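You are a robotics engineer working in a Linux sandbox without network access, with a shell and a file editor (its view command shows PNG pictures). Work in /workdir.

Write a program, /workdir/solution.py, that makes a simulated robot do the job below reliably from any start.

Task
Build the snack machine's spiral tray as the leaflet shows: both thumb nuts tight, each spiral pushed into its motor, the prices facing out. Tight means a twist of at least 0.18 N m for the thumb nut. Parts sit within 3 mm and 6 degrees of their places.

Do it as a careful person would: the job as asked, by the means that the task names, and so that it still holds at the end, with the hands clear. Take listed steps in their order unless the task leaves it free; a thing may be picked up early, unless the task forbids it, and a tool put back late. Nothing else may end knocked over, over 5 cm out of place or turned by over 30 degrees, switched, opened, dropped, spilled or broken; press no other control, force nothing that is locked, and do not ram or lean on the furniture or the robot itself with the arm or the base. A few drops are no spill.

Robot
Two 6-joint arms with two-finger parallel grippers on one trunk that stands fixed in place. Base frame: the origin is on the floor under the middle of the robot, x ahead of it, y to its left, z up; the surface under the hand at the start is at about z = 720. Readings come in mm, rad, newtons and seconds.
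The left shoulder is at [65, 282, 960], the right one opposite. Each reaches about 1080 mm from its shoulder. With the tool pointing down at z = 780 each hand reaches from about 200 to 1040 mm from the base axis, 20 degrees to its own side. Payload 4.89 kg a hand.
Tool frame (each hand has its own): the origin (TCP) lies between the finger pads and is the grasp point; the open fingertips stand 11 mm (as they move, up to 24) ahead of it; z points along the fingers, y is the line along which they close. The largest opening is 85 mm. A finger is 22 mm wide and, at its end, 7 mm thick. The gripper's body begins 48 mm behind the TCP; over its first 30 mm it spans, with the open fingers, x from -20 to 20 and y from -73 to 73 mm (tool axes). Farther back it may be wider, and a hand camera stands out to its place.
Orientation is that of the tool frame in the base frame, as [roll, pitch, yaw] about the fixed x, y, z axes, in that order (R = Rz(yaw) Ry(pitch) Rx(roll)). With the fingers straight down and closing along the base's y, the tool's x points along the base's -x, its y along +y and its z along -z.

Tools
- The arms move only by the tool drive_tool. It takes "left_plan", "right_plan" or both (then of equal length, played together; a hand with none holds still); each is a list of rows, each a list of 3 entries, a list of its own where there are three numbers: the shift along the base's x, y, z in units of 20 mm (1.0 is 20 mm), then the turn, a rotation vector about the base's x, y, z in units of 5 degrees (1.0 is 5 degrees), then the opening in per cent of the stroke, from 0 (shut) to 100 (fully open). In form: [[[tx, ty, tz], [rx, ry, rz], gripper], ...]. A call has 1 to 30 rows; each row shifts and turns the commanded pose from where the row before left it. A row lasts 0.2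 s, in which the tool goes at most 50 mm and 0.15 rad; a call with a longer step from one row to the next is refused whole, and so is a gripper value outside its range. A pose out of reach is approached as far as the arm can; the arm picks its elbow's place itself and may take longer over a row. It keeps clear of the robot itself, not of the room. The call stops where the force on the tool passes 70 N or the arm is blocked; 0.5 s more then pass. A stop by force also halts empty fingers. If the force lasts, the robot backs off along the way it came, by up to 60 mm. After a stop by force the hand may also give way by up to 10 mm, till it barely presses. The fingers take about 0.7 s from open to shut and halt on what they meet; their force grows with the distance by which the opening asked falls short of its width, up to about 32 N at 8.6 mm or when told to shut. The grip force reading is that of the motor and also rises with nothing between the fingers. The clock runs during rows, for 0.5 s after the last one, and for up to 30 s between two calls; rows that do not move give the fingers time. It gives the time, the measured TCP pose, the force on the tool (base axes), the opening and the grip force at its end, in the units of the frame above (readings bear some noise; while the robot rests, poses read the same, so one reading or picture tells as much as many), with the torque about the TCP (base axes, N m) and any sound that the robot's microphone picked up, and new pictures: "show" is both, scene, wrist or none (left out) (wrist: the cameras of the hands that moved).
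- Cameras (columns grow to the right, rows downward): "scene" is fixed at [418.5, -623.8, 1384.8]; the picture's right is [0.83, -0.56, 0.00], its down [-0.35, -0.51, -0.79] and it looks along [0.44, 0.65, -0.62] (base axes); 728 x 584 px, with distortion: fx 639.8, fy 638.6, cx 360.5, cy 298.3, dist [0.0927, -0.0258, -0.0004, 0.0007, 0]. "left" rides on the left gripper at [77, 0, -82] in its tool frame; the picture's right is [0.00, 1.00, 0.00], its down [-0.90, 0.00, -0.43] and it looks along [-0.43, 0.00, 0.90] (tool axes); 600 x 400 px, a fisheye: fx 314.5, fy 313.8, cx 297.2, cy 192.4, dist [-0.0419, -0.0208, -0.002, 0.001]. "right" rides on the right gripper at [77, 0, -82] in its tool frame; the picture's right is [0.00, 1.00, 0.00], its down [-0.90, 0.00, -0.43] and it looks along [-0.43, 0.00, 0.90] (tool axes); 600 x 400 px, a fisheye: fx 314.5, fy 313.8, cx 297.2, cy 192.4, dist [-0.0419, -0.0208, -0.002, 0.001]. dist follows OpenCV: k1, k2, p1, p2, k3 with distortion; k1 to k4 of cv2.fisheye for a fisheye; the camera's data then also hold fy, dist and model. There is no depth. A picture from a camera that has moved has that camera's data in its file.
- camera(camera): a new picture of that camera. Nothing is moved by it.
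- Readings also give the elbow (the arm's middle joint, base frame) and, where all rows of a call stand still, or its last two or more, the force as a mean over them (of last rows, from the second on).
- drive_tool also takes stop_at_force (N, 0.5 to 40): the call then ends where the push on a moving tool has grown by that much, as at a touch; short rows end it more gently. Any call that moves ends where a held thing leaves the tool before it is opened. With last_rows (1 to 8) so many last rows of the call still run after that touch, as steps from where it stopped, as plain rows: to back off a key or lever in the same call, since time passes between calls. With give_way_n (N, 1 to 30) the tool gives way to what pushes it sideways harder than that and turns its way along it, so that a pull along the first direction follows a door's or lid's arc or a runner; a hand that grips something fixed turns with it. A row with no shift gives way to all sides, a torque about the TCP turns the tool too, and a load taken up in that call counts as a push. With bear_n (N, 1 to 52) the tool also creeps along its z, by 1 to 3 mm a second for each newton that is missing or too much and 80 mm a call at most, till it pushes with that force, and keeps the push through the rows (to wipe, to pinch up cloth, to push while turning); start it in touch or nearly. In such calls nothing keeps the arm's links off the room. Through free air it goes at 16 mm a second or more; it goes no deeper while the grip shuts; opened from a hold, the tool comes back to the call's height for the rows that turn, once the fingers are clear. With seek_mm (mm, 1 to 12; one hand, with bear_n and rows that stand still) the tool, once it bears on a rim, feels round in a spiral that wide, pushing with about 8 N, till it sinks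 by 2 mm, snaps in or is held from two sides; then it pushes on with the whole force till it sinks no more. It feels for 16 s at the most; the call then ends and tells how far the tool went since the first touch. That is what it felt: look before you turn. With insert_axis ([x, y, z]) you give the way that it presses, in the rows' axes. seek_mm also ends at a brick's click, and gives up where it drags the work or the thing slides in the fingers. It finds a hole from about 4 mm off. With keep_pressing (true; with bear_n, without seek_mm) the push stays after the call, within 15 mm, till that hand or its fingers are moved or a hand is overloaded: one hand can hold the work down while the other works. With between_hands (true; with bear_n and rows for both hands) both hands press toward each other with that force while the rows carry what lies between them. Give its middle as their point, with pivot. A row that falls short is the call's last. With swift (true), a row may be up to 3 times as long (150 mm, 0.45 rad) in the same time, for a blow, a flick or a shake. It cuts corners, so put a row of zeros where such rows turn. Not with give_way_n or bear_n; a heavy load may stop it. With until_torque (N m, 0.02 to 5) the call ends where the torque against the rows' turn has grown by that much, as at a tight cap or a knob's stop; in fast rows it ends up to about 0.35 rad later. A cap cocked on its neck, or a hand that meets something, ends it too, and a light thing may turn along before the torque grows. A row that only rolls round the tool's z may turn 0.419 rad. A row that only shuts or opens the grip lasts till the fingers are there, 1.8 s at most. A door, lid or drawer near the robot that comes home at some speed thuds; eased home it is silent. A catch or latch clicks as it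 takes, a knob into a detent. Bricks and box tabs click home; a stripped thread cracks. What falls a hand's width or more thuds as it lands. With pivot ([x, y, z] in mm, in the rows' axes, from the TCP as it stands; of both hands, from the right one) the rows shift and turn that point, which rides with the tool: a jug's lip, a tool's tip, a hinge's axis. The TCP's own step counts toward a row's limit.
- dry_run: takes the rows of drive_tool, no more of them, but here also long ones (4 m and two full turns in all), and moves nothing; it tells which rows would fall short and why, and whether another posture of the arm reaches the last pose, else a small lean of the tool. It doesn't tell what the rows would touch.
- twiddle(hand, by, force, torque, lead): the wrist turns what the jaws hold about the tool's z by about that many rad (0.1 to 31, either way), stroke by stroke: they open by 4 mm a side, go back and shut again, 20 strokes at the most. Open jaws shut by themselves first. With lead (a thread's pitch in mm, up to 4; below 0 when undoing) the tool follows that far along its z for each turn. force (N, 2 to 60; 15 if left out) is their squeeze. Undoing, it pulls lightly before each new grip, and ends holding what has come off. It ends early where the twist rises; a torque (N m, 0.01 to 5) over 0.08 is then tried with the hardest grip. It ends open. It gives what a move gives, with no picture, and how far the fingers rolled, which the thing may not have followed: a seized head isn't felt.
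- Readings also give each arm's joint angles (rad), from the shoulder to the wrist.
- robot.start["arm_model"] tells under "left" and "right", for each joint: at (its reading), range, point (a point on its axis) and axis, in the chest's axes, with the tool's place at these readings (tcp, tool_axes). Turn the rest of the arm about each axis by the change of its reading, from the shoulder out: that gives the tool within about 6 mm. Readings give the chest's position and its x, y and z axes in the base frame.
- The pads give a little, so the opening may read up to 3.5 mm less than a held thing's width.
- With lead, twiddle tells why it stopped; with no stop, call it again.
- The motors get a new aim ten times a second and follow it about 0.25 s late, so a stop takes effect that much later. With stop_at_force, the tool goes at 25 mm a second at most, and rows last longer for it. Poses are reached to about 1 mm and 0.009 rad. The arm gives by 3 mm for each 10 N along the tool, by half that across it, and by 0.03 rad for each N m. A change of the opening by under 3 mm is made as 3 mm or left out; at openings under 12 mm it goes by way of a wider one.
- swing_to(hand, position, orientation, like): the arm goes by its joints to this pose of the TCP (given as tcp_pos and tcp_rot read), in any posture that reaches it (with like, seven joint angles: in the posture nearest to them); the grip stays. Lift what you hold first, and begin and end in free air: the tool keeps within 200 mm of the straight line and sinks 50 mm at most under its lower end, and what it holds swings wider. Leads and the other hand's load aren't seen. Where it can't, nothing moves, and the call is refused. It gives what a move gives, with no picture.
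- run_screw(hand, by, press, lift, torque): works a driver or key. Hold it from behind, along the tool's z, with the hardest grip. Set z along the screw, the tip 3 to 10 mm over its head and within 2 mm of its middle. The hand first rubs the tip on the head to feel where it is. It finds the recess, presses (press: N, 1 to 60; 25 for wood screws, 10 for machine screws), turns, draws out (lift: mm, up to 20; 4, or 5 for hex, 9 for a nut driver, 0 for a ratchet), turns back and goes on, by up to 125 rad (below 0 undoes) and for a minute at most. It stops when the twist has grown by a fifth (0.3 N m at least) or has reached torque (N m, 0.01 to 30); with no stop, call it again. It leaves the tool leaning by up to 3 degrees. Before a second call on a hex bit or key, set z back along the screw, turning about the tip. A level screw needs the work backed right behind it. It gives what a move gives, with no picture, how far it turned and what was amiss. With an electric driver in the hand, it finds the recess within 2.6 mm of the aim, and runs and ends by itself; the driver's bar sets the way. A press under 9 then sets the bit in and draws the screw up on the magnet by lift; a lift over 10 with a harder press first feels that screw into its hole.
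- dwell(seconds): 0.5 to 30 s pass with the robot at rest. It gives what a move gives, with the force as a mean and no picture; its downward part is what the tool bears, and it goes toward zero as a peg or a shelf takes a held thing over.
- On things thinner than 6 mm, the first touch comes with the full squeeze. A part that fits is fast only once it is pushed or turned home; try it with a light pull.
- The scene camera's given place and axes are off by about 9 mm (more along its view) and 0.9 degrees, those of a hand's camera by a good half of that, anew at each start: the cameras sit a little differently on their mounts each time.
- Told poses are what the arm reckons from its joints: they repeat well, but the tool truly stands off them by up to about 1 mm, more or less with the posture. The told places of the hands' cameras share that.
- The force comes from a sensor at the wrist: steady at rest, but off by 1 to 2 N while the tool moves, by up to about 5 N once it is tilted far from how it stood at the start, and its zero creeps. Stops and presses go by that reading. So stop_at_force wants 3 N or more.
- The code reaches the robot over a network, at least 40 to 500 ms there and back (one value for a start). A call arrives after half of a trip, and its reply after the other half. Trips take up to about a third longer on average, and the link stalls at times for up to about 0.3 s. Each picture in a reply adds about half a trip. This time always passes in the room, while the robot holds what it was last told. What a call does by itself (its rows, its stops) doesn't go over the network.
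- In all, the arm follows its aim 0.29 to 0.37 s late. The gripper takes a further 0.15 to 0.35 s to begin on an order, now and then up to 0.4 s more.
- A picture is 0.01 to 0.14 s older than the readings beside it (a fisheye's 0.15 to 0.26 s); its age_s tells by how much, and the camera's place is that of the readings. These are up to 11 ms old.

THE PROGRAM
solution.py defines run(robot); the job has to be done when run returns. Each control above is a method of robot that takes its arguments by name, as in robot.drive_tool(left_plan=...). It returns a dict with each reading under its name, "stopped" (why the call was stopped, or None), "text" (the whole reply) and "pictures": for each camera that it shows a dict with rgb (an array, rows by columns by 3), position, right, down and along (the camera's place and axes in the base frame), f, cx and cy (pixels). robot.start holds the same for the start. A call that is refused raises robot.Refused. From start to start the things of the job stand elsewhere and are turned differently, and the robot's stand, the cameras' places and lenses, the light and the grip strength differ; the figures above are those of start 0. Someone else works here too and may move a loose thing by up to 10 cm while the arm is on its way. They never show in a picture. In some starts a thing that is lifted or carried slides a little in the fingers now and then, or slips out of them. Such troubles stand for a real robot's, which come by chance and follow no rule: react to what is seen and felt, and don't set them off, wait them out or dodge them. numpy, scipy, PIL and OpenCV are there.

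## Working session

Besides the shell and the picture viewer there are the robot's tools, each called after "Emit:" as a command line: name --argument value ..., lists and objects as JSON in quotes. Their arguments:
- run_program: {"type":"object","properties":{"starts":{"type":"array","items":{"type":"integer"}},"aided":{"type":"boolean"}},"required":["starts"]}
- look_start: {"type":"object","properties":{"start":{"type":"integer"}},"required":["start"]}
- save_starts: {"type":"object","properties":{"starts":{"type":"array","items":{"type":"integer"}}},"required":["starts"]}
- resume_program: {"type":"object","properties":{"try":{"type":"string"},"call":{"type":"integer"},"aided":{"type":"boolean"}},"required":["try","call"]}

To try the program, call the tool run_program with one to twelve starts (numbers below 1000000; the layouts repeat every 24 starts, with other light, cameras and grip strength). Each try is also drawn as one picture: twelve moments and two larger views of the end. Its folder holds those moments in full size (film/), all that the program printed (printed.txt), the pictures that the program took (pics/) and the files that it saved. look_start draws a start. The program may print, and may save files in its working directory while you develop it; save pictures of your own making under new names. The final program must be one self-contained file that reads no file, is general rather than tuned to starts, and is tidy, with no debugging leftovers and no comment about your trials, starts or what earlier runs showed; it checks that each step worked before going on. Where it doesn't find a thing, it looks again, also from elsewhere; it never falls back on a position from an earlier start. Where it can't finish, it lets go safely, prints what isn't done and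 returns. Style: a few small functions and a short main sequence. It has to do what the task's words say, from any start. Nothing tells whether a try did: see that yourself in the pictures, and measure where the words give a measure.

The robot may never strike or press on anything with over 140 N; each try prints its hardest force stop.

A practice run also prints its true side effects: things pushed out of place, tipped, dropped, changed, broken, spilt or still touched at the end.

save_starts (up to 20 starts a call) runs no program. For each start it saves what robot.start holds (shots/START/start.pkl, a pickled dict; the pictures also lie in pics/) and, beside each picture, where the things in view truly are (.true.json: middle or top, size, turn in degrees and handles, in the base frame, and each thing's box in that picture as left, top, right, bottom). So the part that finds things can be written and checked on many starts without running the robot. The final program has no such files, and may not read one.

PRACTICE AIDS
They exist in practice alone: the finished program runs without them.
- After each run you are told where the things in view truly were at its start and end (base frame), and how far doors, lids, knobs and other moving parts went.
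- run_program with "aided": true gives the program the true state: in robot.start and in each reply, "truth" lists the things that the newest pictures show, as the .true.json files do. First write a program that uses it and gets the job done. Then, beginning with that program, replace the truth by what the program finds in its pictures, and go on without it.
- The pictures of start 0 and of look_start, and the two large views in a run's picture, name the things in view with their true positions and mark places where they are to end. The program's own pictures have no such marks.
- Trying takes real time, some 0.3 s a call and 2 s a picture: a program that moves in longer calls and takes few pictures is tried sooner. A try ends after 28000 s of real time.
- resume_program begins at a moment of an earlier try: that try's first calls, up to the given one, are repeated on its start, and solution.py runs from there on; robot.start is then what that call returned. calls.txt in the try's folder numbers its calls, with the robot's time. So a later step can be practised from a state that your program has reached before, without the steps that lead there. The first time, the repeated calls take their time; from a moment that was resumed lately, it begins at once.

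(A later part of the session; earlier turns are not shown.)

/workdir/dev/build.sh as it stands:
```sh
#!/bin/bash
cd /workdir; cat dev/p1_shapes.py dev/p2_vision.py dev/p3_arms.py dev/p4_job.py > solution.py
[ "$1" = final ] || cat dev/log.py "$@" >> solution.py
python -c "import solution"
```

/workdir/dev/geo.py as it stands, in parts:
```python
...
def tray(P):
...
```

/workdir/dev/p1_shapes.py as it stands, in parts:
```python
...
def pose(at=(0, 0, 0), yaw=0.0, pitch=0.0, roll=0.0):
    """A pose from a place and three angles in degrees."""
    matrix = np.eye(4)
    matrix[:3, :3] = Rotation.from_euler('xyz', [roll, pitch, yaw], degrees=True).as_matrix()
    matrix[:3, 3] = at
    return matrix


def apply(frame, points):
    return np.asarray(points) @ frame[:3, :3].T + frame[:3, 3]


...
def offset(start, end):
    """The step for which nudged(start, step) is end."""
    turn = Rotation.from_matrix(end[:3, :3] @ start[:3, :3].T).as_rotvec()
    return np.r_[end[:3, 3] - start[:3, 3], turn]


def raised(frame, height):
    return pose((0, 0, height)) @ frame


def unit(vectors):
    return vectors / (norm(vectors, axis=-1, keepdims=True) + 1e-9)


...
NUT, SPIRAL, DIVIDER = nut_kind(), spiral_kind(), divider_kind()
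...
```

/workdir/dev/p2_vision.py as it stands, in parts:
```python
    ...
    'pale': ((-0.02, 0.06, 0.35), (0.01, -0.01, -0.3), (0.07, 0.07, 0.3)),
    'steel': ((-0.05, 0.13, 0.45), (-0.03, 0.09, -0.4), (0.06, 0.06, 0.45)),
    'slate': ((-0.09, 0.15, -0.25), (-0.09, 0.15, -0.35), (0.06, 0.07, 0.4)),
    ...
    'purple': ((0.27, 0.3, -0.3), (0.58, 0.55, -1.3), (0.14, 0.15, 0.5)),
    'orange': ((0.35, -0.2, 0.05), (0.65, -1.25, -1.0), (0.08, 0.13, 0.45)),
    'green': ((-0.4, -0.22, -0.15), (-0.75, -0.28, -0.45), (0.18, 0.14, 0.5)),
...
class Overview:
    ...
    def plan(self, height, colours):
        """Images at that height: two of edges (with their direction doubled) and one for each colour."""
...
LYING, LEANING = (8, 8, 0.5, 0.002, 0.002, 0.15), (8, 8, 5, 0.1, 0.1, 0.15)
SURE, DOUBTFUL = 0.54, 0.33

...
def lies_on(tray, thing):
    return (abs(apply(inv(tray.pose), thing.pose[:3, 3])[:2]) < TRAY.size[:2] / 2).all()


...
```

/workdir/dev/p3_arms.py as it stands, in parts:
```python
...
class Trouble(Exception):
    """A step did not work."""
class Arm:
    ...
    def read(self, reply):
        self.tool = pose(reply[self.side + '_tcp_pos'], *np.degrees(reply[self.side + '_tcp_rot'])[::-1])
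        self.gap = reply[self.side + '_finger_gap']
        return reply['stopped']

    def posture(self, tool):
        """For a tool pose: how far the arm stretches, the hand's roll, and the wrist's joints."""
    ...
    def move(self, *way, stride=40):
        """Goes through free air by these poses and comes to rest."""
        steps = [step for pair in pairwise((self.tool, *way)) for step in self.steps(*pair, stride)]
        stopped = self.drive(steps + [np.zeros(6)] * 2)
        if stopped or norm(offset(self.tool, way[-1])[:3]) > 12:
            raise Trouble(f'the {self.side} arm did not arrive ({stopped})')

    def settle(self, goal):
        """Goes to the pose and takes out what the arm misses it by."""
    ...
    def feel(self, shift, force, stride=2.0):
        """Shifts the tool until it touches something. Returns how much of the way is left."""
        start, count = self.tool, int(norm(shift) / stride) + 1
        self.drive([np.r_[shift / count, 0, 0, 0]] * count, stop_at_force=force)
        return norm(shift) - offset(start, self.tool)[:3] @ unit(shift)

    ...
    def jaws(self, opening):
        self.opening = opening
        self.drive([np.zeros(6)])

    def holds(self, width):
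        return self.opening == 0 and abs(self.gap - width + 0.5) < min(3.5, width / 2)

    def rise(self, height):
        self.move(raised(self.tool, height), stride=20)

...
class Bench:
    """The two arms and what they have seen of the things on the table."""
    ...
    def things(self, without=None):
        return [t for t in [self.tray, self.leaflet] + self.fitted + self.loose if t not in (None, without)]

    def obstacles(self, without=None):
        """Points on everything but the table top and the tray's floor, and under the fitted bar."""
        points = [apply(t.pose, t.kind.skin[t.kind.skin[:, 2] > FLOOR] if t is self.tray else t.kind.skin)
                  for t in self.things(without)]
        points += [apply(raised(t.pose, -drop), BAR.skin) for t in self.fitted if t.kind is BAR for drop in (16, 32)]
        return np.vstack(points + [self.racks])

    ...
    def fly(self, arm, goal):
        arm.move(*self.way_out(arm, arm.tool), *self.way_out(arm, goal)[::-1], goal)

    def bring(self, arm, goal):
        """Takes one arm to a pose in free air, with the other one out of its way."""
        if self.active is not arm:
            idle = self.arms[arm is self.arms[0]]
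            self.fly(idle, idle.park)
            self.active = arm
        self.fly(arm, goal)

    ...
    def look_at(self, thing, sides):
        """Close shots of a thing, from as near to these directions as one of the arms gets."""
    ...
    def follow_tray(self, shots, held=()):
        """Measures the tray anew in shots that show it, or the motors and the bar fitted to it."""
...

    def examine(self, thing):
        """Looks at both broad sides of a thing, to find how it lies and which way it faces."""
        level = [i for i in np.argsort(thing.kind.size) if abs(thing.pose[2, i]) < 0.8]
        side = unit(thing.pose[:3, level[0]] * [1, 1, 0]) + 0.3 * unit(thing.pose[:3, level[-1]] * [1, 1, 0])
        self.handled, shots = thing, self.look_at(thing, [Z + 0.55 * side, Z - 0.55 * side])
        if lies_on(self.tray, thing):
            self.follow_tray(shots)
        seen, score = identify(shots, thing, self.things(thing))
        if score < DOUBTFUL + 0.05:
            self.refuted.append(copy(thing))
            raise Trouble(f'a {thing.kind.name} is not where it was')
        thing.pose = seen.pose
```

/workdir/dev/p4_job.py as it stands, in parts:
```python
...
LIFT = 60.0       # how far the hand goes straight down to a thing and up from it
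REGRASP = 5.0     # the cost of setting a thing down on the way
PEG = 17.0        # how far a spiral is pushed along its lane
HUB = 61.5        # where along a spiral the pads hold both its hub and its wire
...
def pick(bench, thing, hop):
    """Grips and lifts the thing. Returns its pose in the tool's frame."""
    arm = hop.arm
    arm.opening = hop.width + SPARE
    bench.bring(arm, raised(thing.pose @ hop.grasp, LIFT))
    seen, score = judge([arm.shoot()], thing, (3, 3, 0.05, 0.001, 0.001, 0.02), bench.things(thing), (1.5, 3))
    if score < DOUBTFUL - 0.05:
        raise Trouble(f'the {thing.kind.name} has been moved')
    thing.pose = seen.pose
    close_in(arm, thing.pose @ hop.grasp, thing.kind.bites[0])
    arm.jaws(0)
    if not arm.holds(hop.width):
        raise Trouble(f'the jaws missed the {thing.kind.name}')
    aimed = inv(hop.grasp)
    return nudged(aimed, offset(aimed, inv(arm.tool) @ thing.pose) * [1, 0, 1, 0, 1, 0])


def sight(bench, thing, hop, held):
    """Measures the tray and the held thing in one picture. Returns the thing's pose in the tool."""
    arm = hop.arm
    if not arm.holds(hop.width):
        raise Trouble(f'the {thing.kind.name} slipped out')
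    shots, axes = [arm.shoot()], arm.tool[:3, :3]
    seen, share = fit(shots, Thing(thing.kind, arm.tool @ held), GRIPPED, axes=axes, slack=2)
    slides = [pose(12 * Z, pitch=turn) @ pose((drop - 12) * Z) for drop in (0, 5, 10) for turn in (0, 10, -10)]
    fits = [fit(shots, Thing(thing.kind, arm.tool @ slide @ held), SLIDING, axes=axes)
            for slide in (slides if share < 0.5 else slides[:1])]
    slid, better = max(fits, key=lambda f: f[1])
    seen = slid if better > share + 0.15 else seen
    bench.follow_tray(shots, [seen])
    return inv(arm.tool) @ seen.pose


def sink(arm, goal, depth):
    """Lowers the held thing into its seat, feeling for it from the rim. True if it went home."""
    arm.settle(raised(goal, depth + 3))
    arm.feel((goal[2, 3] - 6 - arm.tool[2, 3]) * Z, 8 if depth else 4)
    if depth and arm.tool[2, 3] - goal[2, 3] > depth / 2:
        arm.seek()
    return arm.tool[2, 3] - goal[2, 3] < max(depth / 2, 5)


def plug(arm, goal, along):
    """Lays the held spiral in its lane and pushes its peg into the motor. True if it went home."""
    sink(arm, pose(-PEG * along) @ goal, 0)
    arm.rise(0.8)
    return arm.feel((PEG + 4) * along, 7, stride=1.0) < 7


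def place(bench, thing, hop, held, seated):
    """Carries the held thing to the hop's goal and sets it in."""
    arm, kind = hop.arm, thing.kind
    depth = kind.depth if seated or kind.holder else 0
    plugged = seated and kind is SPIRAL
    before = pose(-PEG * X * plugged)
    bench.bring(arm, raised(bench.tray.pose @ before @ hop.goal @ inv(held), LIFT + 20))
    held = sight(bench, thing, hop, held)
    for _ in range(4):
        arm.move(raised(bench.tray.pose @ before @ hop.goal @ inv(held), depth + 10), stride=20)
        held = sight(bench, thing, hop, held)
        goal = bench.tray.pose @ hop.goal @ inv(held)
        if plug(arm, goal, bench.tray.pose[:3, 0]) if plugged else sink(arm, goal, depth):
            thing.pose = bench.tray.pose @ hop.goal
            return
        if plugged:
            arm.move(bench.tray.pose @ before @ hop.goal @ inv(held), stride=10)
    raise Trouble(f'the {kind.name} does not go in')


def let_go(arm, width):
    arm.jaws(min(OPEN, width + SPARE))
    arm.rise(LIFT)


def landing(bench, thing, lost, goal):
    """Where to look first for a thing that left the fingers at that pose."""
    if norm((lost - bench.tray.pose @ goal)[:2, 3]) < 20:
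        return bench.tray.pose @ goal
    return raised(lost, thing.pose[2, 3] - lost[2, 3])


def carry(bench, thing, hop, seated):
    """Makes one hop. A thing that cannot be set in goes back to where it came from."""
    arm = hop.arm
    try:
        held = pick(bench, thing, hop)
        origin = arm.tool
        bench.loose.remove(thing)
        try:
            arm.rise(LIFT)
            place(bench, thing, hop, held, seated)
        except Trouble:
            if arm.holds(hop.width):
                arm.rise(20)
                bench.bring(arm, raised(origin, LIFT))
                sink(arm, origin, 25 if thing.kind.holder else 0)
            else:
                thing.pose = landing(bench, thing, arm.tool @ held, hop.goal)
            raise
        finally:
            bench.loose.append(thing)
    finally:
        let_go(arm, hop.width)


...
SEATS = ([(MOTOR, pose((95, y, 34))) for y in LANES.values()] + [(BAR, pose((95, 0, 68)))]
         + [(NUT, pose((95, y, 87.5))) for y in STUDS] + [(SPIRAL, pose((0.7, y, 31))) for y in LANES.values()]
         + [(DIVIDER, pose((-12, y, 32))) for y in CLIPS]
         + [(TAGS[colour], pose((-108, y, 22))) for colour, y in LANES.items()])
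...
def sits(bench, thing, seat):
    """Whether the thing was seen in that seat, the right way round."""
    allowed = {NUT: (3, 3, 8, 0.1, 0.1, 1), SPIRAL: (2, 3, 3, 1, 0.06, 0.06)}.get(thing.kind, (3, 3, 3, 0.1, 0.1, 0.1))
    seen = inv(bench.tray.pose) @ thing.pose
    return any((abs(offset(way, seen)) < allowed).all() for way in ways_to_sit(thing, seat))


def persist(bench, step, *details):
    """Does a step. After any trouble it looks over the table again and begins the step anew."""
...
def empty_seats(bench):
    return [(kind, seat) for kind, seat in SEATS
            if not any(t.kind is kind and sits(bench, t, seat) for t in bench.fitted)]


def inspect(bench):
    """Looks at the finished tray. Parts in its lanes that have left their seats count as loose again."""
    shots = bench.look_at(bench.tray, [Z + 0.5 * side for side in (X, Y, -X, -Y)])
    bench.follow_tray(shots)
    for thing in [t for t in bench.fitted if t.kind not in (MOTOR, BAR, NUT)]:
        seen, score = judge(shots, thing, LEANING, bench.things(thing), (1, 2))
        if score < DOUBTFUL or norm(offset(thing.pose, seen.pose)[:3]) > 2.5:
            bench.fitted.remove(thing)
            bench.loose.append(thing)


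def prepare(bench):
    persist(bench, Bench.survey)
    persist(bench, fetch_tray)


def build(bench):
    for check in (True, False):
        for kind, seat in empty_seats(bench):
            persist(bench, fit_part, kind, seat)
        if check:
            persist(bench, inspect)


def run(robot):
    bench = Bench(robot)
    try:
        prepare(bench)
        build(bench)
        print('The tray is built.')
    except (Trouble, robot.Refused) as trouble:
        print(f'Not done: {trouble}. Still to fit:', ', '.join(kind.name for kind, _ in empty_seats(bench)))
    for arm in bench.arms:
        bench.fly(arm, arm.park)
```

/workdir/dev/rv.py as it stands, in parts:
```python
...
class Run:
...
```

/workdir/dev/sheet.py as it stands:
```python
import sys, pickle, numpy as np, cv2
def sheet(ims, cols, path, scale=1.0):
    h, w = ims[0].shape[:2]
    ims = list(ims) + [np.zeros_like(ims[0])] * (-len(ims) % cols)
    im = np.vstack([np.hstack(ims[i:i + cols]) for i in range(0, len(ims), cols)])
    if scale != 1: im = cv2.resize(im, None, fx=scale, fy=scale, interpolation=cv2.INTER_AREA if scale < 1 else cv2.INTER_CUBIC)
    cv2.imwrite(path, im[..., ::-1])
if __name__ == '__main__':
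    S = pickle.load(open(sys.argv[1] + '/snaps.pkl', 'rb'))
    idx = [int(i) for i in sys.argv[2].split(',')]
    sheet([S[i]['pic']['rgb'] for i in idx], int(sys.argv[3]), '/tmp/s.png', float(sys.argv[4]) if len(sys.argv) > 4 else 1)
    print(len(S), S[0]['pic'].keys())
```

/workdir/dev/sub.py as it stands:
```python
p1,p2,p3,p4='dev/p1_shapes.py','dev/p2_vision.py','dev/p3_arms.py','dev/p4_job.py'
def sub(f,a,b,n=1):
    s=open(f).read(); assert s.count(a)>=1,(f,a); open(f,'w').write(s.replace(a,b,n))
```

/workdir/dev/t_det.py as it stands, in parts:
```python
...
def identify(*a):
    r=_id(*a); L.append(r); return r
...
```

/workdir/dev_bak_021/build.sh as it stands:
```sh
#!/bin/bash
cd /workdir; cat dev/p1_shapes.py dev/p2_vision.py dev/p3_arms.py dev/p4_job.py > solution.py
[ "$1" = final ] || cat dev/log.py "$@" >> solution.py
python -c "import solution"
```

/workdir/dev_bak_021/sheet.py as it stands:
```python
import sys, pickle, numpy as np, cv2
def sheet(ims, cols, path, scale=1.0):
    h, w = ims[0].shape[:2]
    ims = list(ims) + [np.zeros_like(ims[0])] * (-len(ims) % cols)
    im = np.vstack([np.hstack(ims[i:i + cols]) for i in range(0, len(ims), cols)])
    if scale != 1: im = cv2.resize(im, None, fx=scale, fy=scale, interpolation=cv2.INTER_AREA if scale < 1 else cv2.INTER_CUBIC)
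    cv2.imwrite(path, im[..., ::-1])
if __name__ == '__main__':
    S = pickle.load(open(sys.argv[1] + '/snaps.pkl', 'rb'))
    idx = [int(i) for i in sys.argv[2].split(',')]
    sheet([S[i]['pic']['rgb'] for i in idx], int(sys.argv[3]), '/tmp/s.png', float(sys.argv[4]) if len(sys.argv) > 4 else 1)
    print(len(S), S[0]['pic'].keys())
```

View /tmp/s.png

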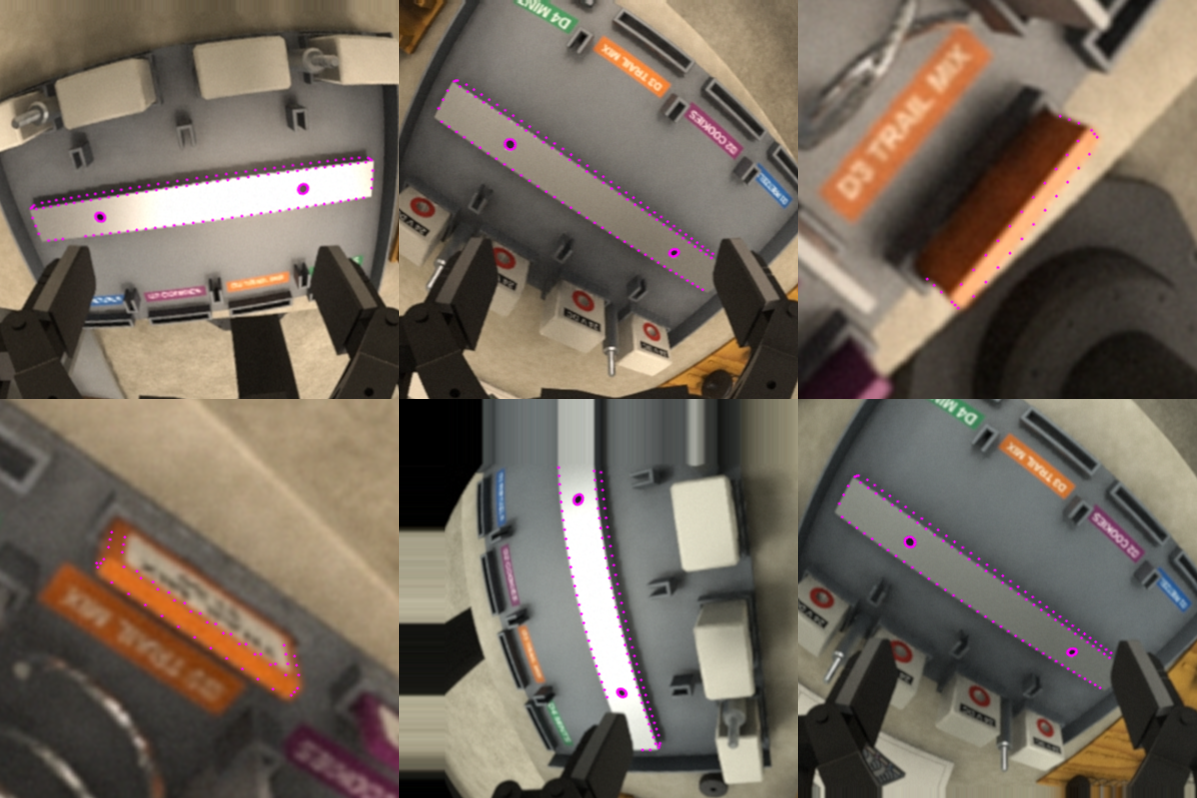

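```bash
cd /workdir && cat > /tmp/e.py <<'E'
exec(open('dev/sub.py').read())
sub(p2,"'steel': ((-0.05, 0.13, 0.45), (-0.03, 0.09, -0.4), (0.06, 0.06, 0.45)),","'steel': ((-0.05, 0.13, 0.45), (-0.03, 0.07, -0.4), (0.06, 0.07, 0.45)),")
sub(p2,"'orange': ((0.35, -0.2, 0.05), (0.65, -1.25, -1.0), (0.08, 0.13, 0.45)),","'orange': ((0.35, -0.25, 0.1), (0.64, -1.0, -0.95), (0.08, 0.27, 0.45)),")
s=open(p3).read()
a=s.index("    def examine(")
s=s[:a]+'''    def examine(self, thing):
        """Looks at both broad sides of a thing, or else at its ends, to find how it lies and faces."""
        level = [unit(thing.pose[:3, i] * [1, 1, 0]) for i in np.argsort(thing.kind.size) if abs(thing.pose[2, i]) < 0.8]
        self.handled, fits = thing, []
        for side in (level[0] + 0.3 * level[-1], 0.5 * level[0] - 0.8 * level[-1]):
            shots = self.look_at(thing, [Z + 0.55 * side, Z - 0.55 * side])
            if lies_on(self.tray, thing):
                self.follow_tray(shots)
            fits.append(identify(shots, thing, self.things(thing)))
            if fits[-1][1] > LIKELY:
                break
        seen, score = max(fits, key=lambda f: f[1])
        if score < DOUBTFUL + 0.03:
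            self.refuted.append(copy(thing))
            raise Trouble(f'the {thing.kind.name} is not where it was')
        thing.pose = seen.pose
'''
open(p3,'w').write(s)
sub(p2,"SURE, DOUBTFUL = 0.54, 0.33","SURE, LIKELY, DOUBTFUL = 0.57, 0.45, 0.33    # scores of a fit")
sub(p3,"""    def holds(self, width):
        return self.opening == 0 and abs(self.gap - width + 0.5) < min(3.5, width / 2)
""","""    def holds(self, width):
        return self.opening == 0 and self.gap > width / 2
""")
sub(p4,"""    if not arm.holds(hop.width):
        raise Trouble(f'the jaws missed""","""    if abs(arm.gap - hop.width + 1) > 2 + hop.width / 20:
        raise Trouble(f'the jaws missed""")
sub(p4,"PEG = 17.0 ","PEG = 21.0 ")
sub(p4,"def sight(bench, thing, hop, held):","def sight(bench, thing, hop, held, trust=0.15):")
sub(p4,"seen = slid if better > share + 0.15 else seen","seen = slid if better > share + trust else seen")
sub(p4,"arm.settle(raised(goal, depth + 3))","arm.settle(raised(goal, depth + 10))")
sub(p4,"return arm.feel((PEG + 4) * along, 7, stride=1.0) < 7","return arm.feel((PEG + 12) * along, 7, stride=1.0) < 17")
s=open(p4).read()
a=s.index("def place("); b=s.index("def let_go(")
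s=s[:a]+'''def unplug(bench, thing, arm):
    """Draws a gripped spiral back along its lane if its peg is in a motor or under the bar."""
    beyond = apply(inv(bench.tray.pose) @ thing.pose, SPIRAL.skin)[:, 0].max() - 74
    if thing.kind is SPIRAL and lies_on(bench.tray, thing) and beyond > 0:
        arm.move(pose(-beyond * bench.tray.pose[:3, 0]) @ arm.tool, stride=4)


def place(bench, thing, hop, gripped, seated):
    """Carries the gripped thing to the hop's goal and sets it in."""
    arm, kind = hop.arm, thing.kind
    depth = kind.depth if seated or kind.holder else 0
    plugged = seated and kind is SPIRAL
    landing = pose(-PEG * X * plugged) @ hop.goal
    bench.bring(arm, raised(bench.tray.pose @ landing @ inv(gripped), LIFT + 20))
    held = sight(bench, thing, hop, gripped)
    for trust in (0.15, 0, 0.3, 0):
        arm.move(raised(bench.tray.pose @ landing @ inv(held), depth + 12), stride=20)
        held = sight(bench, thing, hop, gripped, trust)
        home = sink(arm, bench.tray.pose @ landing @ inv(held), depth)
        if plug(arm, bench.tray.pose[:3, 0]) if plugged else home:
            thing.pose = bench.tray.pose @ hop.goal
            return
    raise Trouble(f'the {kind.name} does not go in')


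'''+s[b:]
a=s.index("def plug("); b=s.index("def unplug(")
s=s[:a]+'''def plug(arm, along):
    """Pushes the peg of the spiral that lies in its lane into the motor. True if it went home."""
    arm.rise(0.8)
    start = arm.tool
    if arm.feel((PEG + 12) * along, 7, stride=1.0) < 17:
        return True
    arm.move(start, stride=10)
    return False


'''+s[b:]
open(p4,'w').write(s)
sub(p4,"def landing(bench","def whereabouts(bench"); sub(p4,"thing.pose = landing(","thing.pose = whereabouts(")
sub(p4,"""        origin = arm.tool
""","""        unplug(bench, thing, arm)
        origin = arm.tool
""")
sub(p4,"""        except Trouble:
            if arm.holds(hop.width):""","""        except Trouble:
            arm.jaws(0)
            if arm.holds(hop.width):""")
sub(p4,"SPIRAL: (2, 3, 3, 1, 0.06, 0.06)","SPIRAL: (2.5, 4.5, 3, 1, 0.08, 0.08)")
s=open(p4).read()
a=s.index("def build(")
s=s[:a]+'''def build(bench):
    for _ in range(3):
        for kind, seat in empty_seats(bench):
            persist(bench, fit_part, kind, seat)
        persist(bench, inspect)
        if not empty_seats(bench):
            return
    raise Trouble('parts keep leaving their seats')


def withdraw(bench):
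    for arm in bench.arms:
        try:
            bench.fly(arm, arm.park)
        except (Trouble, arm.robot.Refused) as trouble:
            print(f'Not parked: {trouble}.')


def run(robot):
    bench = Bench(robot)
    try:
        prepare(bench)
        build(bench)
        print('The tray is built.')
    except (Trouble, robot.Refused) as trouble:
        print(f'Not done: {trouble}. Still to fit:', ', '.join(kind.name for kind, _ in empty_seats(bench)))
    withdraw(bench)
'''
open(p4,'w').write(s)
sub(p4,"if score < DOUBTFUL or norm(offset(thing.pose, seen.pose)[:3]) > 2.5:","if score < DOUBTFUL or norm(offset(thing.pose, seen.pose)[:3]) > 3:")
E
python /tmp/e.py && dev/build.sh && grep -n "identify\|roll" dev/tv.py | head; (python dev/t_det.py 0 1 2 3 4 9 10 > /tmp/o1 2>&1 & python dev/t_det.py 11 13 14 16 19 22 119 > /tmp/o2 2>&1; wait); cat /tmp/o1 /tmp/o2 | cut -c1-260
```

```text
0 20 bar 0.61/0.00 n1 2s div 0.66/0.00 n3 2s blu 0.72/0.00 n1 1s pur 0.68/0.00 n1 1s ora 0.69/0.00 n1 1s gre 0.73/0.00 n1 1s mot 0.60/0.00 n4 3s nut 0.72/0.00 n2 1s spi 0.61/0.00 n4 8s | 22s 246MB
1 20 bar 0.63/0.00 n1 1s div 0.55/0.46 n30 8s blu 0.65/0.00 n1 1s pur 0.66/0.00 n1 1s ora 0.66/0.00 n1 1s gre 0.70/0.00 n1 1s mot 0.57/0.36 n54 18s nut 0.65/0.00 n2 1s spi 0.52/0.34 n18 24s | 61s 286MB
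2 20 bar 0.57/0.39 n18 6s div 0.74/0.00 n3 2s blu 0.67/0.00 n1 1s pur 0.69/0.00 n1 1s ora 0.69/0.00 n1 1s gre 0.69/0.00 n1 1s mot 0.66/0.00 n4 2s nut 0.74/0.00 n2 1s spi 0.59/0.00 n4 7s | 26s 286MB
3 20 bar 0.59/0.00 n1 1s div 0.68/0.00 n3 2s blu 0.73/0.00 n1 1s pur 0.71/0.00 n1 1s ora 0.72/0.00 n1 1s gre 0.72/0.00 n1 1s mot 0.63/0.00 n4 2s nut 0.77/0.00 n2 1s spi 0.63/0.00 n4 7s | 20s 286MB
4 20 bar 0.67/0.00 n1 1s div 0.70/0.00 n3 2s blu 0.71/0.00 n1 1s pur 0.71/0.00 n1 1s ora 0.69/0.00 n1 1s gre 0.72/0.00 n1 1s mot 0.68/0.00 n4 3s nut 0.77/0.00 n2 1s spi 0.66/0.39 n5 9s | 25s 286MB
9 20 bar 0.65/0.00 n1 2s div 0.59/0.00 n3 2s blu 0.67/0.00 n1 1s pur 0.70/0.00 n1 1s ora 0.65/0.00 n1 1s gre 0.66/0.00 n1 2s mot 0.62/0.00 n4 3s nut 0.71/0.00 n2 1s spi!!! 0.53/0.37 n18 24s | 40s 286MB
10 20 bar 0.60/0.00 n1 2s div 0.69/0.00 n3 2s blu 0.69/0.00 n1 1s pur 0.67/0.00 n1 1s ora 0.67/0.00 n1 1s gre 0.74/0.00 n1 1s mot 0.57/0.00 n4 2s nut 0.71/0.00 n2 1s spi 0.60/0.00 n4 8s | 23s 286MB
11 20 bar 0.66/0.00 n1 1s div 0.63/0.00 n3 2s blu 0.69/0.00 n1 1s pur 0.71/0.00 n1 1s ora 0.68/0.00 n1 1s gre 0.73/0.00 n1 1s mot 0.58/0.39 n10 4s nut 0.77/0.00 n2 1s spi 0.64/0.00 n4 8s | 23s 229MB
13 20 bar 0.68/0.00 n1 1s div 0.65/0.00 n3 2s blu 0.73/0.00 n1 1s pur 0.75/0.00 n1 1s ora 0.72/0.00 n1 1s gre 0.74/0.00 n1 1s mot 0.70/0.00 n4 2s nut 0.70/0.00 n2 1s spi 0.66/0.00 n4 8s | 21s 268MB
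14 20 bar 0.69/0.00 n1 1s div 0.58/0.00 n3 2s blu 0.70/0.00 n1 1s pur 0.64/0.00 n1 1s ora 0.63/0.00 n1 1s gre 0.71/0.00 n1 1s mot 0.56/0.41 n54 18s nut 0.71/0.00 n2 1s spi 0.58/0.00 n4 8s | 38s 271MB
16 20 bar 0.68/0.00 n1 1s div 0.65/0.00 n3 2s blu 0.67/0.00 n1 1s pur 0.70/0.00 n1 1s ora 0.66/0.00 n1 1s gre 0.68/0.00 n1 1s mot 0.60/0.00 n4 2s nut 0.74/0.00 n2 1s spi 0.58/0.00 n4 7s | 21s 280MB
19 20 bar 0.65/0.00 n1 1s div 0.64/0.00 n3 2s blu 0.73/0.00 n1 1s pur 0.73/0.00 n1 1s ora 0.77/0.00 n1 1s gre 0.71/0.00 n1 1s mot 0.59/0.00 n4 2s nut 0.77/0.00 n2 1s spi 0.64/0.00 n4 7s | 21s 280MB
22 20 bar 0.69/0.00 n1 1s div 0.71/0.00 n3 2s blu 0.64/0.00 n1 1s pur 0.68/0.00 n1 1s ora 0.72/0.00 n1 1s gre 0.68/0.00 n1 1s mot 0.62/0.00 n4 3s nut 0.80/0.00 n2 1s spi 0.59/0.31 n5 9s | 23s 280MB
119 20 bar 0.69/0.00 n1 1s div 0.70/0.00 n3 2s blu 0.70/0.00 n1 1s pur 0.71/0.00 n1 2s ora 0.72/0.00 n1 2s gre 0.72/0.00 n1 2s mot 0.66/0.00 n4 3s nut 0.77/0.00 n2 1s spi 0.62/0.00 n4 8s | 24s 282MB
```

```bash
cd /workdir && free -m | head -2; cat > /tmp/a.py <<'E'
exec(open('dev/rv.py').read())
R=Run('021_start9'); b=R.bench(10); t=[t for t in b.loose if t.kind is SPIRAL][0]; t.pose=pose((1071.8,532.3,745),-149.6)
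t0=time.time(); h=plan(b,t,SEATS[10][1],b.obstacles(t)); print(h.cost,h.arm and (h.arm.side,h.grasp[:3,3],(t.pose@h.grasp)[2,2],h.goal[:3,3],h.arm.posture(t.pose@h.grasp)[:2]),time.time()-t0)
E
python /tmp/a.py; dev/build.sh
```

```text
               total        used        free      shared  buff/cache   available
Mem:            3984         349        3239          13         626        3634
9.96000202244707 ('left', array([66.05,  0.  , 16.98]), np.float64(-0.9659258243572167), array([ -20.3, -112.5,   31. ]), (np.float64(795.1799987588583), np.float64(0.3186880375446417))) 0.504410982131958
```

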